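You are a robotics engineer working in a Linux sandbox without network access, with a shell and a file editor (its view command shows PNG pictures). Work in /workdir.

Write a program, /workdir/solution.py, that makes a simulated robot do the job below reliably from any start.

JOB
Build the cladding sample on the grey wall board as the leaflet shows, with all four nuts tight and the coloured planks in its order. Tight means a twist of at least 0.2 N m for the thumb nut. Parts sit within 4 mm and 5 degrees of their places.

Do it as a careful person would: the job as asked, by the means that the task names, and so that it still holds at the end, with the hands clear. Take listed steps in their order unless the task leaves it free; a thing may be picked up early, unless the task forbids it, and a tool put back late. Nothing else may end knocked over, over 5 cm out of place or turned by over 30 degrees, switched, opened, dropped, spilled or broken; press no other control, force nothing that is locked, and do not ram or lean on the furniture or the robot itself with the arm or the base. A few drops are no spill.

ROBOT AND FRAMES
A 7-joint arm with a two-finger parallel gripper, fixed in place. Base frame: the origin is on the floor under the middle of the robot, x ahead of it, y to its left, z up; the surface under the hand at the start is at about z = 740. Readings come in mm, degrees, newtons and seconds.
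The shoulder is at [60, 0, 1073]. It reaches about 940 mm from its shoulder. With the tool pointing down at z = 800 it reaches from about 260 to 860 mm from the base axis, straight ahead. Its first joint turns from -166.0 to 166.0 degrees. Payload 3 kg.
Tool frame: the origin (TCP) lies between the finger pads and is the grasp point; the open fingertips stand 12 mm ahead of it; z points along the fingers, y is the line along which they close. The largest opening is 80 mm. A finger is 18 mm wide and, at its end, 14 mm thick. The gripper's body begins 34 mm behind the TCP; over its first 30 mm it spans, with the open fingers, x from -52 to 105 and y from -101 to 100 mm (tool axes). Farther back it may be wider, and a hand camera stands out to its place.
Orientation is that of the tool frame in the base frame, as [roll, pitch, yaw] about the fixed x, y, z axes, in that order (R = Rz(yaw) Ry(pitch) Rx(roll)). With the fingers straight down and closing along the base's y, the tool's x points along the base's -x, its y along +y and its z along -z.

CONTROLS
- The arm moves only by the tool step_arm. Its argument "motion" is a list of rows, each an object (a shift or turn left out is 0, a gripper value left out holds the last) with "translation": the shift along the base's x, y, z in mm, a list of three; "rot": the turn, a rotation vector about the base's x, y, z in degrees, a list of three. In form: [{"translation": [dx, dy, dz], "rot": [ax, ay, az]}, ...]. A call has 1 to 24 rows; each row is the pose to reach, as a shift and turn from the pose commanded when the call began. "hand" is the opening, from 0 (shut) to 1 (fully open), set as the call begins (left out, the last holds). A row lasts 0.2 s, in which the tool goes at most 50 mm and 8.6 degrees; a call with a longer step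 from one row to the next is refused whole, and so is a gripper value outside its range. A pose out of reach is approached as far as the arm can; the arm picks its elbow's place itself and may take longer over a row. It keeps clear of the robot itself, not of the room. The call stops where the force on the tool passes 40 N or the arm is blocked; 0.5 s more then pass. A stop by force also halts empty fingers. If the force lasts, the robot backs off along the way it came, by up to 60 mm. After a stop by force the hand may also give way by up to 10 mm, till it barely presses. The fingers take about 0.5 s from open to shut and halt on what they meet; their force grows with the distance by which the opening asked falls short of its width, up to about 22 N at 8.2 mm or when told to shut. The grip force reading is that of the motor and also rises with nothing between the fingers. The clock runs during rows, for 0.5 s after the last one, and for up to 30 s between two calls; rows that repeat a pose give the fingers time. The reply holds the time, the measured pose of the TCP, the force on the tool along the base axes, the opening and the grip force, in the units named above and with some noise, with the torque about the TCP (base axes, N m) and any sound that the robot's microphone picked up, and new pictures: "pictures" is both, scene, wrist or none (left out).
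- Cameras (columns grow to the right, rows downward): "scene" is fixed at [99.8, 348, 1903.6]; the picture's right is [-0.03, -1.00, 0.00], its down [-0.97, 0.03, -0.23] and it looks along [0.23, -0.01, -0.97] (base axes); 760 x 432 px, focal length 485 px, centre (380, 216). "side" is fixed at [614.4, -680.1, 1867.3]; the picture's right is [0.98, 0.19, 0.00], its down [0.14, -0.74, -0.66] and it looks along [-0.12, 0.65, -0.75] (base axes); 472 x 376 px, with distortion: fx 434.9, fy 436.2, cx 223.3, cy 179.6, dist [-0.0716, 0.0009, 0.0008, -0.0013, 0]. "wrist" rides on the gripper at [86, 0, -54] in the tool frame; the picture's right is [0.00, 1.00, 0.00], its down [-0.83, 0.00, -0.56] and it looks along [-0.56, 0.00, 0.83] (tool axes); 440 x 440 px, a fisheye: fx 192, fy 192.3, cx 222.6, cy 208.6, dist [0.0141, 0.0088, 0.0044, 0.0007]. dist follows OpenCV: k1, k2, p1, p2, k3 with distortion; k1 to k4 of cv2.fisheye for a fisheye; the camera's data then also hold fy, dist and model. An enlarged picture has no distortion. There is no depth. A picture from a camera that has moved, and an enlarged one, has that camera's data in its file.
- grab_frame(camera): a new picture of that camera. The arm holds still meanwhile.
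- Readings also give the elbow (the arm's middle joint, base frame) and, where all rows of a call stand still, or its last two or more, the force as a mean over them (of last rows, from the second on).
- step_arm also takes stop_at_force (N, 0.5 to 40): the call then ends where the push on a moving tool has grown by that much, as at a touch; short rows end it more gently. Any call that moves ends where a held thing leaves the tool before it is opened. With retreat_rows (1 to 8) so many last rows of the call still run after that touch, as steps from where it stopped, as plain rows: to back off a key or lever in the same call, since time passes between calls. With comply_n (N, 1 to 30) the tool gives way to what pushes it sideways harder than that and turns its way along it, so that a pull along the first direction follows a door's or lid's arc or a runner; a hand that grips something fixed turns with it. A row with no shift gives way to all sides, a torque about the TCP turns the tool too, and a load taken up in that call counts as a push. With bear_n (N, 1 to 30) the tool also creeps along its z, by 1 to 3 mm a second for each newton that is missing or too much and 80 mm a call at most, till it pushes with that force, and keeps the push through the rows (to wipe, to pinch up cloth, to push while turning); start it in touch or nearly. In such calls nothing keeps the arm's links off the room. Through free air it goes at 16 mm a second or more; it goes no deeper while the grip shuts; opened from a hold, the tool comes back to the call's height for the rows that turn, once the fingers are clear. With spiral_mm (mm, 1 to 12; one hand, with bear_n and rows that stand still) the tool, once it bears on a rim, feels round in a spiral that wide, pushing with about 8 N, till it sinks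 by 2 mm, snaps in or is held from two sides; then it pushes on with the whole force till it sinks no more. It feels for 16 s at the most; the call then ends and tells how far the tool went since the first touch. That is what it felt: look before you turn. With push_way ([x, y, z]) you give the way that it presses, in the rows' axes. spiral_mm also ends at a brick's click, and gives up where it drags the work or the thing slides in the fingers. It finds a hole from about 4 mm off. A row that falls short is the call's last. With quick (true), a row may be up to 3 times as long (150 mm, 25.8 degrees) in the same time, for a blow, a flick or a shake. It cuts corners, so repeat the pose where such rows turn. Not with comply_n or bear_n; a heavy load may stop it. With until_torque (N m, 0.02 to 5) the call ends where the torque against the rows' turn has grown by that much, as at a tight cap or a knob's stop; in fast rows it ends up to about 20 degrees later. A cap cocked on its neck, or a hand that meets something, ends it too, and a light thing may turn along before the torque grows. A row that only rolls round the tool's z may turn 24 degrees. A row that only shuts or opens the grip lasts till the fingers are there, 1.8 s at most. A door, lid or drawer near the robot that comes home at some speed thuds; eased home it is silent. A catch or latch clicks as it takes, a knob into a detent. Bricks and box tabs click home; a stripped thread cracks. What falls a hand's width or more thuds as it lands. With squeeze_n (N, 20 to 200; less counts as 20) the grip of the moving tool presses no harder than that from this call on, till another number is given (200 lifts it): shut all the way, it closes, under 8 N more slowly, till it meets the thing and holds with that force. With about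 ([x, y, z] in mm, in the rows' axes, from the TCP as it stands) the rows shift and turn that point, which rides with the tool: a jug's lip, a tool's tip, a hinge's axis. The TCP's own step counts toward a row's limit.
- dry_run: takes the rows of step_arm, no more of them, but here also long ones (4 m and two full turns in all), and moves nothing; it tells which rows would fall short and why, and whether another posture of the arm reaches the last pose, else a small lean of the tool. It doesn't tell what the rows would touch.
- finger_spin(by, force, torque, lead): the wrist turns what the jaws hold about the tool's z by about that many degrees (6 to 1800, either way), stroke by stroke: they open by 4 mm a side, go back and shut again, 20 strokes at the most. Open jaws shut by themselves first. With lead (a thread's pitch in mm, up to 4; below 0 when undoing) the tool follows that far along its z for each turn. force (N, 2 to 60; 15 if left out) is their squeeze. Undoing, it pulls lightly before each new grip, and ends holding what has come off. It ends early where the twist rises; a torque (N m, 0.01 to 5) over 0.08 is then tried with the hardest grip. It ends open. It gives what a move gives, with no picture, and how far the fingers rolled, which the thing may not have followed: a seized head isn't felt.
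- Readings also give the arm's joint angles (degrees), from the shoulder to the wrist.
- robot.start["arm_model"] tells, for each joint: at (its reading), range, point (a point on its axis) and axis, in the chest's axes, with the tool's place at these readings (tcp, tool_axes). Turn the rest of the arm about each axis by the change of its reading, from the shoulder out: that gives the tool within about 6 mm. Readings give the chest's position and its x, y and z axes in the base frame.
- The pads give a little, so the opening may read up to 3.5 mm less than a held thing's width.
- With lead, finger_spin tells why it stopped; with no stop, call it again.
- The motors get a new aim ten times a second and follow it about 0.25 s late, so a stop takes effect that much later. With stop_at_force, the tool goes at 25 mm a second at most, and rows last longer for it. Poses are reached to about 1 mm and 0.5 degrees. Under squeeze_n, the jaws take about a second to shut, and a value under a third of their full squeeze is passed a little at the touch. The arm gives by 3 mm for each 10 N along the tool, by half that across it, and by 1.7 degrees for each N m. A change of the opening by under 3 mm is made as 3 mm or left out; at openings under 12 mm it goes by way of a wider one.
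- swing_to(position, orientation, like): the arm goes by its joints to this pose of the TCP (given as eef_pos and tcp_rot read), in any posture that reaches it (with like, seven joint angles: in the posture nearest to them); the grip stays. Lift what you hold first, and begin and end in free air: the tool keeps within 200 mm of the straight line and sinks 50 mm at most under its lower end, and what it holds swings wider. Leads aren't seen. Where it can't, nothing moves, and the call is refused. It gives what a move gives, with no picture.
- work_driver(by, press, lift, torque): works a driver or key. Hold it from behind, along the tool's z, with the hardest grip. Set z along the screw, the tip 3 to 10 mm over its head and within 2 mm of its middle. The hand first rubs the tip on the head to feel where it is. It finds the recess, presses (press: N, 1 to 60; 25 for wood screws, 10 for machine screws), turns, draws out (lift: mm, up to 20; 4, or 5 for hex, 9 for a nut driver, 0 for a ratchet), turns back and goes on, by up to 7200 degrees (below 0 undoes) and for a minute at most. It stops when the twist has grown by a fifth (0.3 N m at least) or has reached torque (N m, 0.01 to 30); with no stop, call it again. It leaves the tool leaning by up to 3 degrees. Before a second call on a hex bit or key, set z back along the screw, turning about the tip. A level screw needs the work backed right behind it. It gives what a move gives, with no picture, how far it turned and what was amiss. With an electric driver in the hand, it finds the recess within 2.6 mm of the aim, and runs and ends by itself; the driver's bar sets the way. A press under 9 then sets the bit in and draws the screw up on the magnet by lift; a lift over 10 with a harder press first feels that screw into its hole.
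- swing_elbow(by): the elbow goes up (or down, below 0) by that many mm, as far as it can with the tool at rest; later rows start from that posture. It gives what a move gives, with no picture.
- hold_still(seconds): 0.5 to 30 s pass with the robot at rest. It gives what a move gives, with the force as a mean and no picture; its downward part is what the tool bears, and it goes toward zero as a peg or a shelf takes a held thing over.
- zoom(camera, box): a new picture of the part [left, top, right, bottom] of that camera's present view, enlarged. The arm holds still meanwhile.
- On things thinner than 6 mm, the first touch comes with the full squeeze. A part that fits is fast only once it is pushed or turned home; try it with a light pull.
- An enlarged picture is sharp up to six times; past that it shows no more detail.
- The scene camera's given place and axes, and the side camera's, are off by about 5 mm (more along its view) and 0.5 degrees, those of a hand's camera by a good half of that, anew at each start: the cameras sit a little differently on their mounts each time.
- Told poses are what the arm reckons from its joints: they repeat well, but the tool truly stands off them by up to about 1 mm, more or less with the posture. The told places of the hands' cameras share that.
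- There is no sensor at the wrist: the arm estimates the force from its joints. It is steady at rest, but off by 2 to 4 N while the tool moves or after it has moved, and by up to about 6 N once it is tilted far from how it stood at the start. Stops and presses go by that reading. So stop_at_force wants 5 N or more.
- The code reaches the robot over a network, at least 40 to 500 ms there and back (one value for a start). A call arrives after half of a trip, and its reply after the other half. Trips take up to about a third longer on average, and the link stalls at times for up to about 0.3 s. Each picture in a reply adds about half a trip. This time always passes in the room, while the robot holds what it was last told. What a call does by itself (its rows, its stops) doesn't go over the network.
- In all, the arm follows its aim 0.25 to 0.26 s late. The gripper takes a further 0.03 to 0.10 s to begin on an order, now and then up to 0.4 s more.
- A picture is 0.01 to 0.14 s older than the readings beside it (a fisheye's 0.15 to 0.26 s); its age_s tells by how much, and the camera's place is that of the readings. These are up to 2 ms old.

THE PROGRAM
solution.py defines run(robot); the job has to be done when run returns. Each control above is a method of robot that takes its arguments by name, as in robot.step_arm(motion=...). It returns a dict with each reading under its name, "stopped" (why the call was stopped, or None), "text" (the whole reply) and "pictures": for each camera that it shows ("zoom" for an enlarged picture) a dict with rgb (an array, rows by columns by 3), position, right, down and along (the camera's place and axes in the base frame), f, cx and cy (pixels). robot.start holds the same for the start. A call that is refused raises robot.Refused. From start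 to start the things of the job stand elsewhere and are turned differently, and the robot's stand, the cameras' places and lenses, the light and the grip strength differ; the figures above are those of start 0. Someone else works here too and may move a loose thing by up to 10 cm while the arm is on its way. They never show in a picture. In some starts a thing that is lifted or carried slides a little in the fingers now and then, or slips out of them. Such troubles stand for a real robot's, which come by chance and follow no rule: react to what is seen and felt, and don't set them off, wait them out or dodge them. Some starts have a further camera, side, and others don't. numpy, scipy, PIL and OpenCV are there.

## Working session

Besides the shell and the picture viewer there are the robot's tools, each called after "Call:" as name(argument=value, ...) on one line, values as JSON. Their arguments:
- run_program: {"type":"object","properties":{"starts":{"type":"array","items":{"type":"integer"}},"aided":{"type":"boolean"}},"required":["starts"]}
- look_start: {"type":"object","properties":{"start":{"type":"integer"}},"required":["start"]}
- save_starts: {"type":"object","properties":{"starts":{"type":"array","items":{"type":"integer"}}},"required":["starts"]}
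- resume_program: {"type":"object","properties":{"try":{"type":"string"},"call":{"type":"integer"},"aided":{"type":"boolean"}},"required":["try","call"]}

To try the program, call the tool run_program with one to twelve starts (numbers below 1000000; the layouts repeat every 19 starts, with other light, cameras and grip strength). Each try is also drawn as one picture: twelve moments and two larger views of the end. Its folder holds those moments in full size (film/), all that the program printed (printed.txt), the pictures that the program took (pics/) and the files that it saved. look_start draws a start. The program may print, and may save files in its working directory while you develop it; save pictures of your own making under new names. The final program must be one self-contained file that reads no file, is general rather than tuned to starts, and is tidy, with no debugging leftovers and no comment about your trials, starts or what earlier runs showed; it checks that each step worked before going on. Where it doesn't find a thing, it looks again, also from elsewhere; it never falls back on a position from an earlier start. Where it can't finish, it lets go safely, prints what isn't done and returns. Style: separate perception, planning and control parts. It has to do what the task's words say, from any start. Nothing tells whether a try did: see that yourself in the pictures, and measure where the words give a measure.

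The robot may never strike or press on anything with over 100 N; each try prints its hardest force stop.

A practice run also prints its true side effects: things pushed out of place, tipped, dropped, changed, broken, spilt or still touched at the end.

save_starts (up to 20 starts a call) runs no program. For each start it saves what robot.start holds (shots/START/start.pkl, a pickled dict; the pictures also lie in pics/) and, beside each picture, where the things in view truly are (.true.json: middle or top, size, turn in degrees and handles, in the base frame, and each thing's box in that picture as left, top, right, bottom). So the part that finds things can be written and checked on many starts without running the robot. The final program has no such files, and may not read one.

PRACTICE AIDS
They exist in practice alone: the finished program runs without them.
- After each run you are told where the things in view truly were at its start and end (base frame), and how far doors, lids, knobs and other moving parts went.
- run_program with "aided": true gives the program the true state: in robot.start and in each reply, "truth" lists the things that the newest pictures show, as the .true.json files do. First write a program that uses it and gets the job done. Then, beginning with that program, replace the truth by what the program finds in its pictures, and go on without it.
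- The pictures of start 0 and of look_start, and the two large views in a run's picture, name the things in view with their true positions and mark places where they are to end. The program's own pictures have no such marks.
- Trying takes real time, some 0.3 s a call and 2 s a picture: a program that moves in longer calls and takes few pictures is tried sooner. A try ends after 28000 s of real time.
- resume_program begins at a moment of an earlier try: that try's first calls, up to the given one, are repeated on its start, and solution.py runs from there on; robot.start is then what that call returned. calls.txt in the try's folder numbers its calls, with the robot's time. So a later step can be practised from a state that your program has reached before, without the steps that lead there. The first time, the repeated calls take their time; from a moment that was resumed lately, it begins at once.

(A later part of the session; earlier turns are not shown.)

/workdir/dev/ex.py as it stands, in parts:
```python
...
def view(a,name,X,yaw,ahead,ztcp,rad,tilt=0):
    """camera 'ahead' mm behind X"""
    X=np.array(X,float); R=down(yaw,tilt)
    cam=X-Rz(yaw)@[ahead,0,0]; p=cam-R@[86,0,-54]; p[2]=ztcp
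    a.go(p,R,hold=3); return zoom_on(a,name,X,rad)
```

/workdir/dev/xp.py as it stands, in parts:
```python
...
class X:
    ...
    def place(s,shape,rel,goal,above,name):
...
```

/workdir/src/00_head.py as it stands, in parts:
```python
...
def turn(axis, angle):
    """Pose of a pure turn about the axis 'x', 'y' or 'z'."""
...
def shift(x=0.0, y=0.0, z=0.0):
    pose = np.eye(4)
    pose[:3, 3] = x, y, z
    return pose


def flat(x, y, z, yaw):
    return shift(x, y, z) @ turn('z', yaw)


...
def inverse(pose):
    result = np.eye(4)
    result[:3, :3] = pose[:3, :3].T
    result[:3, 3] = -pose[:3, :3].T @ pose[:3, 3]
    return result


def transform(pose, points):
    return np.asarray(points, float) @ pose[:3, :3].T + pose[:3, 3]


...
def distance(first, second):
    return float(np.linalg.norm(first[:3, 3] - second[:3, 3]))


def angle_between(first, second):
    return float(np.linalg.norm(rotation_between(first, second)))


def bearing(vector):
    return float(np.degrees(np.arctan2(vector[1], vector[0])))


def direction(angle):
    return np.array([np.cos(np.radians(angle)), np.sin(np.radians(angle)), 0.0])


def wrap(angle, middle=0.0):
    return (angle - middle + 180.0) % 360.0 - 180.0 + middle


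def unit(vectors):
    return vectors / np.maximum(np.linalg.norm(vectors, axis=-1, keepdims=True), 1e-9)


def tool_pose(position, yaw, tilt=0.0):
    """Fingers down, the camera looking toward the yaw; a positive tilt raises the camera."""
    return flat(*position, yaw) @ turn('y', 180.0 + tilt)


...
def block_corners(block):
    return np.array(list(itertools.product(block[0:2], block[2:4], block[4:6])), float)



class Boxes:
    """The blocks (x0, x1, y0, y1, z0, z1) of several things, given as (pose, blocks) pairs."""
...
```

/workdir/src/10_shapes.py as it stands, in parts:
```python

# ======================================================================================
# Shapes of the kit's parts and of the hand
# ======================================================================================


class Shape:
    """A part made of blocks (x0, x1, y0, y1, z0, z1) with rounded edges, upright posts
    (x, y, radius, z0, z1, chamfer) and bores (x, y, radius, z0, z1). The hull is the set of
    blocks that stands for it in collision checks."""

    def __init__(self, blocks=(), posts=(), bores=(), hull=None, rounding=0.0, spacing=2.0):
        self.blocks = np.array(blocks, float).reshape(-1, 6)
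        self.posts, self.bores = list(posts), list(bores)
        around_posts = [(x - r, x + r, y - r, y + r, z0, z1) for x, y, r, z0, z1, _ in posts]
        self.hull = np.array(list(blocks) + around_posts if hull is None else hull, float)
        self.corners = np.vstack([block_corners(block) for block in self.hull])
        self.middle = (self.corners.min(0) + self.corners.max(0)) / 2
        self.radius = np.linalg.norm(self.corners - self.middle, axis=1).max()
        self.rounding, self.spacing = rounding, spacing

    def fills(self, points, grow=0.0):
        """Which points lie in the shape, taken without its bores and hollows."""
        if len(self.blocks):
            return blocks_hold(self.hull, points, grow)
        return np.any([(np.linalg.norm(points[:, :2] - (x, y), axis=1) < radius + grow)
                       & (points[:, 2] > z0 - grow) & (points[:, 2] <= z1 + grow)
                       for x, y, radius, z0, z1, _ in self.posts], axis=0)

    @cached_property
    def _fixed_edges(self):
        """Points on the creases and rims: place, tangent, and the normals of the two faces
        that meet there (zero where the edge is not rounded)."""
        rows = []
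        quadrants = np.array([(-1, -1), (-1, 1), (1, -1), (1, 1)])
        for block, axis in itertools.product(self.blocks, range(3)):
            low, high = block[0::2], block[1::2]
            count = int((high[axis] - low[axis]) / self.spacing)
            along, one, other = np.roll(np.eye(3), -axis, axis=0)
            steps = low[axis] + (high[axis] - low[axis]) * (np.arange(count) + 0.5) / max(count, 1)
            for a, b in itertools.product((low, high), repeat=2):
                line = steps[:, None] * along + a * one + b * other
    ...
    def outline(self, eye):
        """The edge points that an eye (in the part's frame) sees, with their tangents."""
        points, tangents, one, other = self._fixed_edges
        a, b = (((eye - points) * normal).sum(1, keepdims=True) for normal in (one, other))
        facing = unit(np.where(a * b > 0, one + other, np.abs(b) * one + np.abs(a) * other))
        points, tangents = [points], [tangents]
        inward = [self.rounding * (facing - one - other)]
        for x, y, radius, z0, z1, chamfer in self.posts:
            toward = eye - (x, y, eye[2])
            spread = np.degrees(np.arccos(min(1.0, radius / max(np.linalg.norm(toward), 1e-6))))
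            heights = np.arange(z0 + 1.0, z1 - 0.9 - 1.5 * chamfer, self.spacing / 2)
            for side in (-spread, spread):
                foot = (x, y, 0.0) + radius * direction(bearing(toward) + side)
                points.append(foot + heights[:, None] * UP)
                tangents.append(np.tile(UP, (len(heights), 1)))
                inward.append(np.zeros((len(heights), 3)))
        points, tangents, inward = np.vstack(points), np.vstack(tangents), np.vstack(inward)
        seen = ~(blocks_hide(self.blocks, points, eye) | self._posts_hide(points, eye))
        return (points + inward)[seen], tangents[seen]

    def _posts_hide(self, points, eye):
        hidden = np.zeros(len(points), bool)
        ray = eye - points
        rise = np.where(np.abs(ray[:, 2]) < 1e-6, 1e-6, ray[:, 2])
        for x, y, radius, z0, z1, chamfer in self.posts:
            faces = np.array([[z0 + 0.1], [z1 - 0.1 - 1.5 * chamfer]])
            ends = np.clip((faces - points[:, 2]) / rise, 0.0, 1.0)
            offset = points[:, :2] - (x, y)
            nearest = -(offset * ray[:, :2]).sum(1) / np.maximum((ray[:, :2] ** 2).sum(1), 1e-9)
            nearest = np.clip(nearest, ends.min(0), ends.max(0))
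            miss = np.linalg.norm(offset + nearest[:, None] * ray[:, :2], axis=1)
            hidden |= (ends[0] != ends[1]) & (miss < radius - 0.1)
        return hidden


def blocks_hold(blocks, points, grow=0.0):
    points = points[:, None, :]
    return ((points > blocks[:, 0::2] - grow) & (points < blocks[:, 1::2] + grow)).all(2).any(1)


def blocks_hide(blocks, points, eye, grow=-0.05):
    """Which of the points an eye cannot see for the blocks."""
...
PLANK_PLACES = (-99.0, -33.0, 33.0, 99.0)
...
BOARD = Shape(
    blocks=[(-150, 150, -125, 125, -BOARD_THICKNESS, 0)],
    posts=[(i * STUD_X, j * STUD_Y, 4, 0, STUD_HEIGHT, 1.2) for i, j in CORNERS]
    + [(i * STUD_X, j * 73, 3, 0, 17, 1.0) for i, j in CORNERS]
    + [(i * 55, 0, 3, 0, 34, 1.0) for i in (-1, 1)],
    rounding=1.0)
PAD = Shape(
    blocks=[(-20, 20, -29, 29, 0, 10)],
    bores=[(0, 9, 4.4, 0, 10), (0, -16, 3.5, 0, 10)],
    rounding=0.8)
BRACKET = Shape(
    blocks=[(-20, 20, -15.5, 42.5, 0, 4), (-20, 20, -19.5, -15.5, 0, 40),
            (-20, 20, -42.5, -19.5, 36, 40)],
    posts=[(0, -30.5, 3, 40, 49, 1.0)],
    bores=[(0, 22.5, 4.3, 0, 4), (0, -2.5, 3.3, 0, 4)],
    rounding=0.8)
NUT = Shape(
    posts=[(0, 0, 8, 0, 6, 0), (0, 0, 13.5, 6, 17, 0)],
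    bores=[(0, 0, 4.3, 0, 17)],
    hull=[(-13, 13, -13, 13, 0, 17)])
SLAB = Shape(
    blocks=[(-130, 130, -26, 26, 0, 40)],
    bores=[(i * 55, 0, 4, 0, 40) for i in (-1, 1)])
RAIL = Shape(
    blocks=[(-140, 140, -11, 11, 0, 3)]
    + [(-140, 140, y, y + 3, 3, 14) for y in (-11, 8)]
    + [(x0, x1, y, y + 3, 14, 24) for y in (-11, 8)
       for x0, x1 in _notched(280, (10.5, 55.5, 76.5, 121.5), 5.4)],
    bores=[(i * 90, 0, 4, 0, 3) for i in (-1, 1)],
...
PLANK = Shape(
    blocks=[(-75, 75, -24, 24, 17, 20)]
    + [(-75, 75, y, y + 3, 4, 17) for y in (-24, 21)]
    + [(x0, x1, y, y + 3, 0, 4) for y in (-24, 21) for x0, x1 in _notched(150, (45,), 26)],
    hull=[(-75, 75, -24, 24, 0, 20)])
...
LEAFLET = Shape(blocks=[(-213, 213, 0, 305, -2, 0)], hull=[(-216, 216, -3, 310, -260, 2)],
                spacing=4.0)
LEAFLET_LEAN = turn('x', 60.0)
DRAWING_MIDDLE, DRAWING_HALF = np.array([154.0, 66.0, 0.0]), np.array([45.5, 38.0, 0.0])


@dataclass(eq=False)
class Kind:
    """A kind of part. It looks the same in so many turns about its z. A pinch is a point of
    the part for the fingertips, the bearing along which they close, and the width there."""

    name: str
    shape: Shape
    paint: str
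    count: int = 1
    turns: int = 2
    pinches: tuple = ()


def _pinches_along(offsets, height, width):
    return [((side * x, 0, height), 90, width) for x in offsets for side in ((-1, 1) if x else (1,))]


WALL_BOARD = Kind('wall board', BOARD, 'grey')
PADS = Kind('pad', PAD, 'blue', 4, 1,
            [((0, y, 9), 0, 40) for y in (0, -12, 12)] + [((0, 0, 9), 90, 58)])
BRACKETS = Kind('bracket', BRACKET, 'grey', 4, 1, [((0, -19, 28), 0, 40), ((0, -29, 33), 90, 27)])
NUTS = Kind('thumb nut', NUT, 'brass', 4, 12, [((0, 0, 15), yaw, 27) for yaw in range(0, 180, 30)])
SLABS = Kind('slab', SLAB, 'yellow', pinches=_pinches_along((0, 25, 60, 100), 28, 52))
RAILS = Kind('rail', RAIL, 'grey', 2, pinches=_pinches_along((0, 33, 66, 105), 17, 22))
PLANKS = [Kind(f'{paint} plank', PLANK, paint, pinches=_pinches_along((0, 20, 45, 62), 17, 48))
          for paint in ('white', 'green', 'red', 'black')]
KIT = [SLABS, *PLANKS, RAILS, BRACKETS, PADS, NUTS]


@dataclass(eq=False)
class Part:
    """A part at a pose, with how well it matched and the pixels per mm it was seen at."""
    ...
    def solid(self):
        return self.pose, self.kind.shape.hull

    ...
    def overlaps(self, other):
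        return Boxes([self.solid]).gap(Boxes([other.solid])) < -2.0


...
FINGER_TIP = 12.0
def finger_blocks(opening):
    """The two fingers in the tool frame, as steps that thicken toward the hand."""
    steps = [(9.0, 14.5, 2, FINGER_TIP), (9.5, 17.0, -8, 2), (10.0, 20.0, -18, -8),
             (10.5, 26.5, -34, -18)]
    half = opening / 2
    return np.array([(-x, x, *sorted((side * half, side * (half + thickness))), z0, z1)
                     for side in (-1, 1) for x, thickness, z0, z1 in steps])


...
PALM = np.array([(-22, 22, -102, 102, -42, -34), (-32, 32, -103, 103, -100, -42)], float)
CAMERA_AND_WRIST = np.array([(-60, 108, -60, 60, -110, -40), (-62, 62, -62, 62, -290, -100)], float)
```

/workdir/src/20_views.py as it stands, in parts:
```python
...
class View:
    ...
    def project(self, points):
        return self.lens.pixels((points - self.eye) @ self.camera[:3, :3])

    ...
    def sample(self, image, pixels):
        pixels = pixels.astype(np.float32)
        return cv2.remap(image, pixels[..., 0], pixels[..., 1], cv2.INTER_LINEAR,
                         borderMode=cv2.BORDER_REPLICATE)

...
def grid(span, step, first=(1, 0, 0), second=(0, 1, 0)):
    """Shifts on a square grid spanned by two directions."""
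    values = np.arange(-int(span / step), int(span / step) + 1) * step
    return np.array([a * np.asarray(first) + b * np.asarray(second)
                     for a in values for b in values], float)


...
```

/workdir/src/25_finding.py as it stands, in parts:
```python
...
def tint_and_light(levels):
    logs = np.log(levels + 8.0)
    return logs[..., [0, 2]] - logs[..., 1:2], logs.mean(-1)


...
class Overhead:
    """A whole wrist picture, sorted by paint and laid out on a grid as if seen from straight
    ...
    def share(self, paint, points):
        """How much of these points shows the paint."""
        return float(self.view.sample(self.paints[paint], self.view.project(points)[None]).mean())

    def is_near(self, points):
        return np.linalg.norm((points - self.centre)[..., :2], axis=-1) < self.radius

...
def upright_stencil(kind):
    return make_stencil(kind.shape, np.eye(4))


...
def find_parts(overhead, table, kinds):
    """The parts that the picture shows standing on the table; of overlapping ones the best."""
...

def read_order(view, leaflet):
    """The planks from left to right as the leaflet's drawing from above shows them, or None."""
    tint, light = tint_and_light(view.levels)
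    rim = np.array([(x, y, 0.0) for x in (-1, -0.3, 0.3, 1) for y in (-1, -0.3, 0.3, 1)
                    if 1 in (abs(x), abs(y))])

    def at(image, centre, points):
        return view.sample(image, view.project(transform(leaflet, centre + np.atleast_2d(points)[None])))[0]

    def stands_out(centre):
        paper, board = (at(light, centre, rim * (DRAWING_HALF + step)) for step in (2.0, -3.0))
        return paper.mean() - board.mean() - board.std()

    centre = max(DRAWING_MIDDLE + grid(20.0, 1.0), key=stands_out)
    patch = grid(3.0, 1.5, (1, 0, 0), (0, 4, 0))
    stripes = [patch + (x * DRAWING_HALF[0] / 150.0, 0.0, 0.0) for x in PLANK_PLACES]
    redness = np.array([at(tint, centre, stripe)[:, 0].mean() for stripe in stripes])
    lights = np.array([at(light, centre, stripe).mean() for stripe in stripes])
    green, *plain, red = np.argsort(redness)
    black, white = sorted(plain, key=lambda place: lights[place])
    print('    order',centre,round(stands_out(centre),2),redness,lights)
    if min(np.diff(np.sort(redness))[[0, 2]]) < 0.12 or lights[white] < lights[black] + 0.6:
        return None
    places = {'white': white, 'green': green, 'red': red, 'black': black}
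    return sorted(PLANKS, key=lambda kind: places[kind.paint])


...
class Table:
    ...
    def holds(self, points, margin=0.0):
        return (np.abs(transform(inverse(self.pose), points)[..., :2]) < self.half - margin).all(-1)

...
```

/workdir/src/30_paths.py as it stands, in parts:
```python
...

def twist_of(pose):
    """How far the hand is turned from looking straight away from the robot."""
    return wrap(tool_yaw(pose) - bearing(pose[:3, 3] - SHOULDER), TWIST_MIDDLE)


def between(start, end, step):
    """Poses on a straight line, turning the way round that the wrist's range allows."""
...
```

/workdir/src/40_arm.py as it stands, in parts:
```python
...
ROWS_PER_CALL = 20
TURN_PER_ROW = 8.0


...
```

```bash
cd /workdir; python3 - <<'E'
p='/workdir/src/10_shapes.py'; s=open(p).read()
s=s.replace('''    steps = [(9.0, 14.5, 2, FINGER_TIP), (9.5, 17.0, -8, 2), (10.0, 20.0, -18, -8),
             (10.5, 26.5, -34, -18)]''','''    steps = [(9.0, 14.0, -4, FINGER_TIP), (9.5, 16.5, -10, -4), (10.0, 20.0, -17, -10),
             (10.5, 26.5, -34, -17)]''')
s=s.replace('''CAMERA_AND_WRIST = np.array([(-60, 108, -60, 60, -110, -40), (-62, 62, -62, 62, -290, -100)], float)
''','''HAND_BODY = np.vstack([PALM, (-58, 108, -60, 60, -110, -41), (-60, 60, -60, 60, -290, -100)])
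''')
s=s.replace('''def blocks_hold(''','''class Group:
    """Shapes, given as (pose, shape) pairs, that move as one and hide each other."""

    def __init__(self, members):
        self.members = list(members)
        self.corners = np.vstack([transform(pose, shape.corners) for pose, shape in self.members])
        self.middle = self.corners.mean(0)
        self.radius = np.linalg.norm(self.corners - self.middle, axis=1).max()

    def outline(self, eye):
        all_points, all_tangents = [], []
        for index, (pose, shape) in enumerate(self.members):
            points, tangents = shape.outline(transform(inverse(pose), eye))
            points, tangents = transform(pose, points), tangents @ pose[:3, :3].T
            for other_pose, other in self.members[:index] + self.members[index + 1:]:
                back = inverse(other_pose)
                seen = ~other.hides(transform(back, points), transform(back, eye))
                points, tangents = points[seen], tangents[seen]
            all_points.append(points)
            all_tangents.append(tangents)
        return np.vstack(all_points), np.vstack(all_tangents)


def blocks_hold(''')
s=s.replace("seen = ~(blocks_hide(self.blocks, points, eye) | self._posts_hide(points, eye))","seen = ~self.hides(points, eye)")
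s=s.replace('''    def _posts_hide(self, points, eye):
        hidden = np.zeros(len(points), bool)
''','''    def hides(self, points, eye):
        hidden = blocks_hide(self.blocks, points, eye)
''')
open(p,'w').write(s)
p='/workdir/src/30_paths.py'; s=open(p).read()
s='''

# ======================================================================================
# Planning: reach, clearance and routes
# ======================================================================================

SHOULDER = np.array([60.0, 0.0, 1073.0])
UPPER_ARM, FOREARM, FOREARM_KINK, WRIST_OFFSET, HAND_LENGTH = 326.6, 392.8, 12.1, 88.0, 207.0
TWIST_MIDDLE = 45.0
TURN_PER_ROW = 8.0
HIGHEST = 1080.0
ROOMY = 12.0


def _across(vectors, axes):
    return unit(vectors - (vectors * axes).sum(1, keepdims=True) * axes)


def _angle_about(axes, first, second):
    return np.degrees(np.arctan2((np.cross(first, second) * axes).sum(1), (first * second).sum(1)))


def strain(poses):
    """For each tool pose, how near it takes the arm, with its elbow up, to a limit or to a
    straight wrist: 0 is easy, and above 1 is out of bounds."""
    poses = np.reshape(poses, (-1, 4, 4))
    fingers, up = poses[:, :3, 2], np.tile(UP, (len(poses), 1))
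    flange = poses[:, :3, 3] - HAND_LENGTH * fingers - SHOULDER
    forearm = unit(flange)
    for _ in range(4):
        inward = -_across(forearm, fingers)
        wrist = flange + WRIST_OFFSET * inward
        span = np.linalg.norm(wrist, axis=1, keepdims=True)
        cosine = (span ** 2 + FOREARM ** 2 - UPPER_ARM ** 2) / (2 * span * FOREARM)
        dip = np.arccos(np.clip(cosine, -1, 1)) + np.radians(FOREARM_KINK)
        forearm = np.cos(dip) * unit(wrist) - np.sin(dip) * _across(up, unit(wrist))
    bend = np.degrees(np.arccos(np.clip((forearm * fingers).sum(1), -1, 1)))
    roll = _angle_about(forearm, -_across(up, forearm), _across(fingers, forearm))
    twist = wrap(_angle_about(-fingers, inward, poses[:, :3, 0]), TWIST_MIDDLE)
    radius = np.linalg.norm(poses[:, :2, 3] - SHOULDER[:2], axis=1)
    return np.max([0 * bend, (span[:, 0] - 675.0) / 38.0, (300.0 - radius) / 55.0,
                   (32.0 - bend) / 18.0, (np.abs(roll) - 45.0) / 55.0,
                   (np.abs(twist - TWIST_MIDDLE) - 115.0) / 38.0], axis=0)


'''+s[s.index('def twist_of'):]+'''

def raised(pose, height):
    return shift(z=height) @ pose


@dataclass
class Hand:
    """The hand at some opening, with the part that it holds (posed in the tool frame)."""

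    opening: float
    held: Part = None

    def boxes(self, poses):
        blocks = np.vstack([HAND_BODY, finger_blocks(self.opening)])
        placed = [(pose, blocks) for pose in poses]
        if self.held:
            placed += [(pose @ self.held.pose, self.held.kind.shape.hull) for pose in poses]
        return Boxes(placed)

    def gap(self, poses, obstacles):
        return self.boxes(poses).gap(obstacles, ROOMY)


def clear_above(pose, hand, obstacles, least):
    """The lowest pose, at least so far above the given one, that has room all round."""
    poses = [raised(pose, least + more) for more in range(0, 61, 10)]
    return max(poses, key=lambda option: min(hand.gap([option], obstacles), ROOMY - 2.0))


def _drawn_toward(pose, hub, most):
    offset = (hub - pose[:3, 3]) * (1, 1, 0)
    return shift(*unit(offset) * min(most, np.linalg.norm(offset))) @ pose


def plan_route(start, goal, hand, obstacles, hub):
    """The corners of a low way between two tool poses that keeps clear, or None."""
    needed = min(hand.gap([start, goal], obstacles), ROOMY) - 1.0
    allowed = max(1.0, strain([start, goal]).max() + 0.05)
    detours = sorted(itertools.product((0, 15, 30, 50, 80, 120, 170, 230), (0, 110, 240, 600)),
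                     key=lambda detour: detour[0] + 0.3 * detour[1])
    routes = [[start, goal]]
    for rise, pull in detours:
        height = min(max(start[2, 3], goal[2, 3]) + rise, HIGHEST + 10.0)
        first, last = (raised(pose, height - pose[2, 3]) for pose in (start, goal))
        routes.append([start, first, _drawn_toward(first, hub, pull), _drawn_toward(last, hub, pull),
                       last, goal])
    for corners in routes:
        poses = [pose for a, b in zip(corners, corners[1:]) for pose in between(a, b, 22.0)]
        if strain(poses).max() <= allowed and hand.gap(poses, obstacles) >= needed:
            return [b for a, b in zip(corners, corners[1:])
                    if distance(a, b) + angle_between(a, b) > 0.01] or [goal]
    return None


def vantage(pose, hand, obstacles, hub):
    """The pose itself, or the nearest toward the hub that the hand can take at ease."""
    poses = [_drawn_toward(pose, hub, pull) for pull in range(0, 700, 20)]
    return next((option for option, load in zip(poses, strain(poses))
                 if load < 0.7 and hand.gap([option], obstacles) >= ROOMY), poses[-1])
'''
open(p,'w').write(s)
p='/workdir/src/40_arm.py'; s=open(p).read()
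s=s.replace("TURN_PER_ROW = 8.0\n","")
open(p,'w').write(s)
E
cat > src/28_bench.py <<'E'


# ======================================================================================
# Perception: what is known about the bench
# ======================================================================================


@dataclass
class Bench:
    """The table and what is on it. The poses of fitted parts are in the board's frame."""

    table: Table
    board: np.ndarray = None
    leaflet: np.ndarray = None
    loose: list = field(default_factory=list)
    fitted: list = field(default_factory=list)

    @property
    def hub(self):
        """A point over the table with room all round, where the arm is at ease."""
        return SHOULDER + 450.0 * direction(bearing(self.table.pose[:3, 3] - SHOULDER))

    def assembly(self):
        return Group([(np.eye(4), BOARD)] + [(part.pose, part.kind.shape) for part in self.fitted])

    def fitted_solids(self):
        return [(self.board @ part.pose, part.kind.shape.hull) for part in self.fitted]

    def screens(self):
        """What hides the table from view."""
        fixed = [(self.board, BOARD.blocks), (self.leaflet, LEAFLET.hull)]
        return [solid for solid in fixed if solid[0] is not None] + self.fitted_solids()

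    def obstacles(self, without=()):
        """All that is in the hand's way. The tops of table and board count as a little lower
        than they are, for the fingers must come close to them."""
        x, y = self.table.half
        walls = {(-1, 0): (-x - 200, -x + 8, -y - 900, y), (1, 0): (x - 8, x + 200, -y - 900, y),
                 (0, 1): (-x - 900, x + 900, y - 8, y + 200)}
        room = [(-x, x, -y, y, -200, -3)] + [(*walls[side], -200, 1200) for side in self.table.walls]
        placed = [(self.table.pose, np.array(room, float))]
        if self.board is not None:
            placed.append((self.board, np.vstack([BOARD.hull[0] - (0, 0, 0, 0, 0, 3), BOARD.hull[1:]])))
        if self.leaflet is not None:
            placed.append((self.leaflet, LEAFLET.hull + (-6, 6, 0, 6, 0, 3)))
        return Boxes(placed + self.fitted_solids()
                     + [part.solid for part in self.loose if part not in without])

    def of_kind(self, kind):
        return [part for part in self.loose if part.kind is kind]

    def unfitted(self, kind):
        return kind.count - sum(part.kind is kind for part in self.fitted)

    def missing(self):
        return [kind for kind in KIT if len(self.of_kind(kind)) < self.unfitted(kind)]

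    def take_in(self, view):
        """Brings the loose parts up to date with a whole wrist picture."""
        overhead = Overhead(view, self.screens())
        self.loose = [part for part in self.loose if not _shows_gone(overhead, part)]
        seen = find_parts(overhead, self.table, [kind for kind in KIT if self.unfitted(kind)])
        for part in seen:
            rivals = [other for other in self.loose if part.overlaps(other)]
            if all(_outranks(overhead, part, rival) for rival in rivals):
                self.loose = [other for other in self.loose if other not in rivals] + [part]
        for kind in KIT:
            ranked = sorted(self.of_kind(kind), key=lambda part: -part.match - 0.2 * (part in seen))
            self.loose = [part for part in self.loose if part not in ranked[self.unfitted(kind):]]


def _body_points(part):
    stencil = upright_stencil(part.kind)
    return transform(part.pose @ inverse(stencil.rest), stencil.inside)


def _shows_gone(overhead, part):
    return overhead.is_near(part.middle) and overhead.share('table', _body_points(part)) > 0.45


def _outranks(overhead, part, rival):
    """Whether a new sighting is to replace an older one at the same place."""
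    if overhead.share('table', _body_points(rival)) > overhead.share('table', _body_points(part)) + 0.08:
        return True
    return part.match * part.detail ** 0.5 > 0.85 * rival.match * rival.detail ** 0.5
E
cat > src/35_moves.py <<'E'


# ======================================================================================
# Planning: how to take hold of a part, and where to take it
# ======================================================================================

TILTS = {0: 0.0, 12: 0.6, -12: 0.9, 24: 2.0, 33: 3.0, 42: 4.5}
TIGHTEST = 1.5

# A grip's tool pose is in the base frame; the play is the room beside each open finger.
Grip = namedtuple('Grip', 'tool width play cost')
# A move takes a part to a target pose: a seat on the board, or (seat None) a spot on the table.
Move = namedtuple('Move', 'part grip target seat cost')


def grips_on(part):
    """Grips with a level closing line, none reaching below the part, regardless of its neighbours."""
    floor = transform(part.pose, part.kind.shape.corners)[:, 2].min()
    tips = block_corners(finger_blocks(0.0)[0])
    grips = []
    for point, closing, width, cost in part.kind.pinches:
        line = part.pose[:3, :3] @ direction(closing)
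        for side, tilt in itertools.product((-90.0, 90.0), TILTS) if abs(line[2]) < 0.3 else ():
            tool = tool_pose(transform(part.pose, point), bearing(line) + side, tilt) @ shift(z=-5.0)
            tool = raised(tool, max(0.0, floor + 2.0 - transform(tool, tips)[:, 2].min()))
            grips.append(Grip(tool, width, None, cost + TILTS[tilt]))
    loads = strain([grip.tool for grip in grips]) if grips else []
    return [grip._replace(cost=grip.cost + 2.0 * load ** 2)
            for grip, load in zip(grips, loads) if load <= 1.0]


def way_down(tool):
    return [raised(tool, height) for height in (0.0, 12.0, 28.0, 48.0, 70.0)]


def room_for(tool, width, obstacles, widest=6.0):
    """The best play for the open fingers at this pose, and what its tightness costs."""
    gap = Hand(width + 2 * widest).gap(way_down(tool), obstacles)
    play = float(np.clip((widest + gap) / 2, TIGHTEST, widest))
    if play < widest:
        narrower = Hand(width + 2 * play).gap(way_down(tool), obstacles)
        play, gap = (play, narrower) if narrower > gap + 0.1 else (widest, gap)
    room = min(gap, play)
    return play, (0.4 * max(0.0, 4.5 - room) ** 2 if room >= TIGHTEST else np.inf)


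def free_grips(part, obstacles):
    """The grips for which the part's surroundings leave room, the best first."""
    grips, itself = [], Boxes([part.solid])
    for grip in grips_on(part):
        play, cost = room_for(grip.tool, grip.width, obstacles)
        if cost < np.inf and Boxes([(grip.tool, HAND_BODY)]).gap(itself) > 2.0:
            grips.append(grip._replace(play=play, cost=grip.cost + cost))
    return sorted(grips, key=lambda grip: grip.cost)


def turns_of(kind, pose):
    return [pose @ turn('z', 360.0 * i / kind.turns) for i in range(kind.turns)]


def travel_cost(start, goal):
    return (distance(start, goal) + 2.0 * abs(twist_of(start) - twist_of(goal))) / 600.0


def plan_direct(bench, part, seats, obstacles, tool_now=None):
    """The best move that takes the part to one of the seats in one grip, or None."""
    options = []
    for grip, seat in itertools.product(free_grips(part, obstacles), seats):
        for target in turns_of(part.kind, bench.board @ seat):
            tool = target @ inverse(part.pose) @ grip.tool
            if part.kind is not NUTS or tool[2, 2] < -0.999:
                cost = grip.cost + 0.5 * abs(twist_of(tool)) / 180.0
                cost += 0.0 if tool_now is None else travel_cost(tool_now, grip.tool)
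                options.append((Move(part, grip, target, seat, cost), tool))
    loads = strain([tool for _, tool in options]) if options else []
    ranked = sorted(((move.cost + 3.0 * load ** 2, move, tool)
                     for (move, tool), load in zip(options, loads) if load <= 0.9), key=lambda o: o[0])
    best = Move(part, None, None, None, np.inf)
    for cost, move, tool in ranked:
        if cost >= best.cost:
            break
        cost += room_for(tool, move.grip.width, obstacles, 4.5)[1]
        best = move._replace(cost=cost) if cost < best.cost else best
    return best if best.grip else None


def spots_for(bench, part, grips, obstacles, good=lambda target: True):
    """The best move that sets the part down upright on a free and good spot, or None."""
    shape, table = part.kind.shape, bench.table
    points = transform(table.pose, grid(table.half.max(), 30.0))
    radii = np.linalg.norm((points - SHOULDER)[:, :2], axis=1)
    points = points[table.holds(points, 45.0) & (radii > 330.0) & (radii < 770.0)]
    yaws = bearing(part.pose[:3, 0]) + np.arange(0.0, 360.0, 20.0)
    targets = np.array([flat(*point, yaw) for point in points for yaw in yaws])
    efforts = (np.linalg.norm(targets[:, :3, 3] - part.pose[:3, 3], axis=1) / 150.0
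               + np.tile(np.abs(wrap(yaws - yaws[0])), len(points)) / 120.0)
    tools = np.array([targets @ (inverse(part.pose) @ grip.tool) for grip in grips[:6]])
    loads = strain(tools).reshape(len(tools), -1) if len(tools) else np.zeros((0, len(targets)))
    costs = efforts + 3.0 * loads ** 2 + np.array([grip.cost for grip in grips[:6]])[:, None]
    costs[loads > 0.9] = np.inf
    refused, tests = set(), 0
    for index in np.argsort(costs, axis=None)[:4000]:
        which, spot = np.unravel_index(index, costs.shape)
        if costs[which, spot] == np.inf or tests > 40:
            break
        if spot in refused:
            continue
        grip, target = grips[which], targets[spot]
        if (not table.holds(transform(target, shape.corners), 20.0).all()
                or Boxes([(raised(target, 30.0), shape.hull - (0, 0, 0, 0, 30, 0))]).gap(obstacles) < 2.9
                or Boxes([(raised(target, 8.0), shape.hull + (-24, 24, -24, 24, 0, 0))]).gap(obstacles) < 0):
            refused.add(spot)
        elif room_for(tools[which, spot], grip.width, obstacles, 4.5)[1] < 1.0:
            tests += 1
            if good(target):
                return Move(part, grip, target, None, costs[which, spot])
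            refused.add(spot)
    return None


def plan_regrip(bench, part, seats):
    """A move to a spot on the table from where the part can go straight to a seat."""
    obstacles = bench.obstacles(without=[part])

    def good(target):
        move = plan_direct(bench, Part(part.kind, target), seats, obstacles)
        return move is not None and move.cost < 5.0

    return spots_for(bench, part, free_grips(part, obstacles), obstacles, good)


def plan_clearing(bench, part):
    """A move that takes away a neighbour which keeps the hand from the part."""
    others = [other for other in bench.loose if other is not part]
    for grip in free_grips(part, bench.obstacles(without=bench.loose))[:8]:
        hand = Hand(grip.width + 2 * grip.play).boxes(way_down(grip.tool))
        for other in others:
            if hand.gap(Boxes([other.solid])) < 2 * TIGHTEST:
                obstacles = bench.obstacles(without=[other])
                move = spots_for(bench, other, free_grips(other, obstacles), obstacles,
                                 lambda target: hand.gap(Boxes([(target, other.kind.shape.hull)])) > 10.0)
                if move:
                    return move
    return None


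def plan_move(bench, kind, seats, tool_now):
    """The next move toward getting a part of this kind onto one of the seats, or None."""
    parts = sorted(bench.of_kind(kind), key=lambda part: np.linalg.norm(part.middle - bench.hub))
    direct = [plan_direct(bench, part, seats, bench.obstacles(without=[part]), tool_now) for part in parts]
    best = min(filter(None, direct), key=lambda move: move.cost, default=None)
    if best and best.cost < 7.0:
        return best
    regrips = (plan_regrip(bench, part, seats) for part in parts)
    clearings = (plan_clearing(bench, part) for part in parts)
    return next(filter(None, itertools.chain(regrips, [best], clearings)), None)
E
python3 - <<'E'
p='/workdir/src/10_shapes.py'; s=open(p).read()
a=s.index('def _pinches_along'); b=s.index('KIT = ')
s=s[:a]+'''def _pinches_along(offsets, height, width):
    return [((side * x, 0, height), 90, width, 2.0 * x / offsets[-1])
            for x in offsets for side in ((-1, 1) if x else (1,))]


WALL_BOARD = Kind('wall board', BOARD, 'grey')
PADS = Kind('pad', PAD, 'blue', 4, 1, [
    ((0, 0, 9), 0, 40, 0.0), ((0, -14, 9), 0, 40, 0.5), ((0, 14, 9), 0, 40, 0.5),
    ((0, 0, 9), 90, 58, 0.7), ((0, 0, 12), 0, 40, 1.5)])
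BRACKETS = Kind('bracket', BRACKET, 'grey', 4, 1, [
    ((0, -19, 28), 0, 40, 0.0), ((0, -29, 33), 90, 27, 8.0)])
NUTS = Kind('thumb nut', NUT, 'brass', 4, 12, [((0, 0, 15), yaw, 27, 0.0) for yaw in range(0, 180, 30)])
SLABS = Kind('slab', SLAB, 'yellow', pinches=_pinches_along((0, 25, 60, 100), 28, 52))
RAILS = Kind('rail', RAIL, 'grey', 2, pinches=_pinches_along((0, 33, 66, 105), 17, 22))
PLANKS = [Kind(f'{paint} plank', PLANK, paint, pinches=_pinches_along((0, 20, 45, 62), 17, 48))
          for paint in ('white', 'green', 'red', 'black')]
'''+s[b:]
s=s.replace("the bearing along which they close, and the width there.","the bearing along which they close, the width there, and\n    how much worse it is than the best pinch.")
open(p,'w').write(s)
p='/workdir/src/25_finding.py'; s=open(p).read()
a=s.index('def read_order'); b=s.index('@dataclass\nclass Table')
s=s[:a]+'''def align_leaflet(view, leaflet):
    """The leaflet's pose, shifted so that its drawing from above lies where the picture has it."""
    light = tint_and_light(view.levels)[1]
    rim = np.array([(x, y, 0.0) for x in (-1, -0.3, 0.3, 1) for y in (-1, -0.3, 0.3, 1)
                    if 1 in (abs(x), abs(y))])
    slips = grid(24.0, 1.0)
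    paper, board = (view.sample(light, view.project(transform(
        leaflet, slips[:, None] + DRAWING_MIDDLE + rim * (DRAWING_HALF + step)))) for step in (2.0, -3.0))
    return leaflet @ shift(*slips[np.argmax(paper.mean(1) - board.mean(1) - board.std(1))])


def read_order(view, leaflet):
    """The planks from left to right as the leaflet's drawing from above shows them, or None."""
    patch = grid(3.0, 1.5, (1, 0, 0), (0, 4, 0)) + DRAWING_MIDDLE
    stripes = np.array([patch + (x * DRAWING_HALF[0] / 150.0, 0.0, 0.0) for x in PLANK_PLACES])
    tints, lights = tint_and_light(view.sample(view.levels, view.project(transform(leaflet, stripes))))
    redness, lights = tints[..., 0].mean(1), lights.mean(1)
    green, *plain, red = np.argsort(redness)
    black, white = sorted(plain, key=lambda place: lights[place])
    if min(np.diff(np.sort(redness))[[0, 2]]) < 0.12 or lights[white] < lights[black] + 0.6:
        return None
    places = {'white': white, 'green': green, 'red': red, 'black': black}
    return sorted(PLANKS, key=lambda kind: places[kind.paint])


'''+s[b:]
open(p,'w').write(s)
E
sed -i 's/np.array(\[154.0, 66.0, 0.0\])/np.array([153.0, 67.0, 0.0])/' src/10_shapes.py
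python3 - <<'E'
import sys; sys.path.insert(0,'/workdir/dev')
from lib import *
for r,z,yaw,t in[(500,1057,-63,0),(790,755,0,0),(800,755,0,0),(845,755,180,15),(868,765,180,30),(887,775,180,33),(720,760,180,33),(600,770,0,-24),(600,770,0,12),(600,770,0,24),(600,770,180,12),(260,760,0,0),(330,760,0,0)]:
    print(r,z,yaw,t,strain(tool_pose((60+r,0,z),yaw,t)))
E
```

```text
500 1057 -63 0 [0.]
790 755 0 0 [0.94]
800 755 0 0 [1.2]
845 755 180 15 [1.19]
868 765 180 30 [0.91]
887 775 180 33 [1.22]
720 760 180 33 [0.58]
600 770 0 -24 [0.86]
600 770 0 12 [0.]
600 770 0 24 [0.]
600 770 180 12 [1.24]
260 760 0 0 [1.22]
330 760 0 0 [0.82]
```

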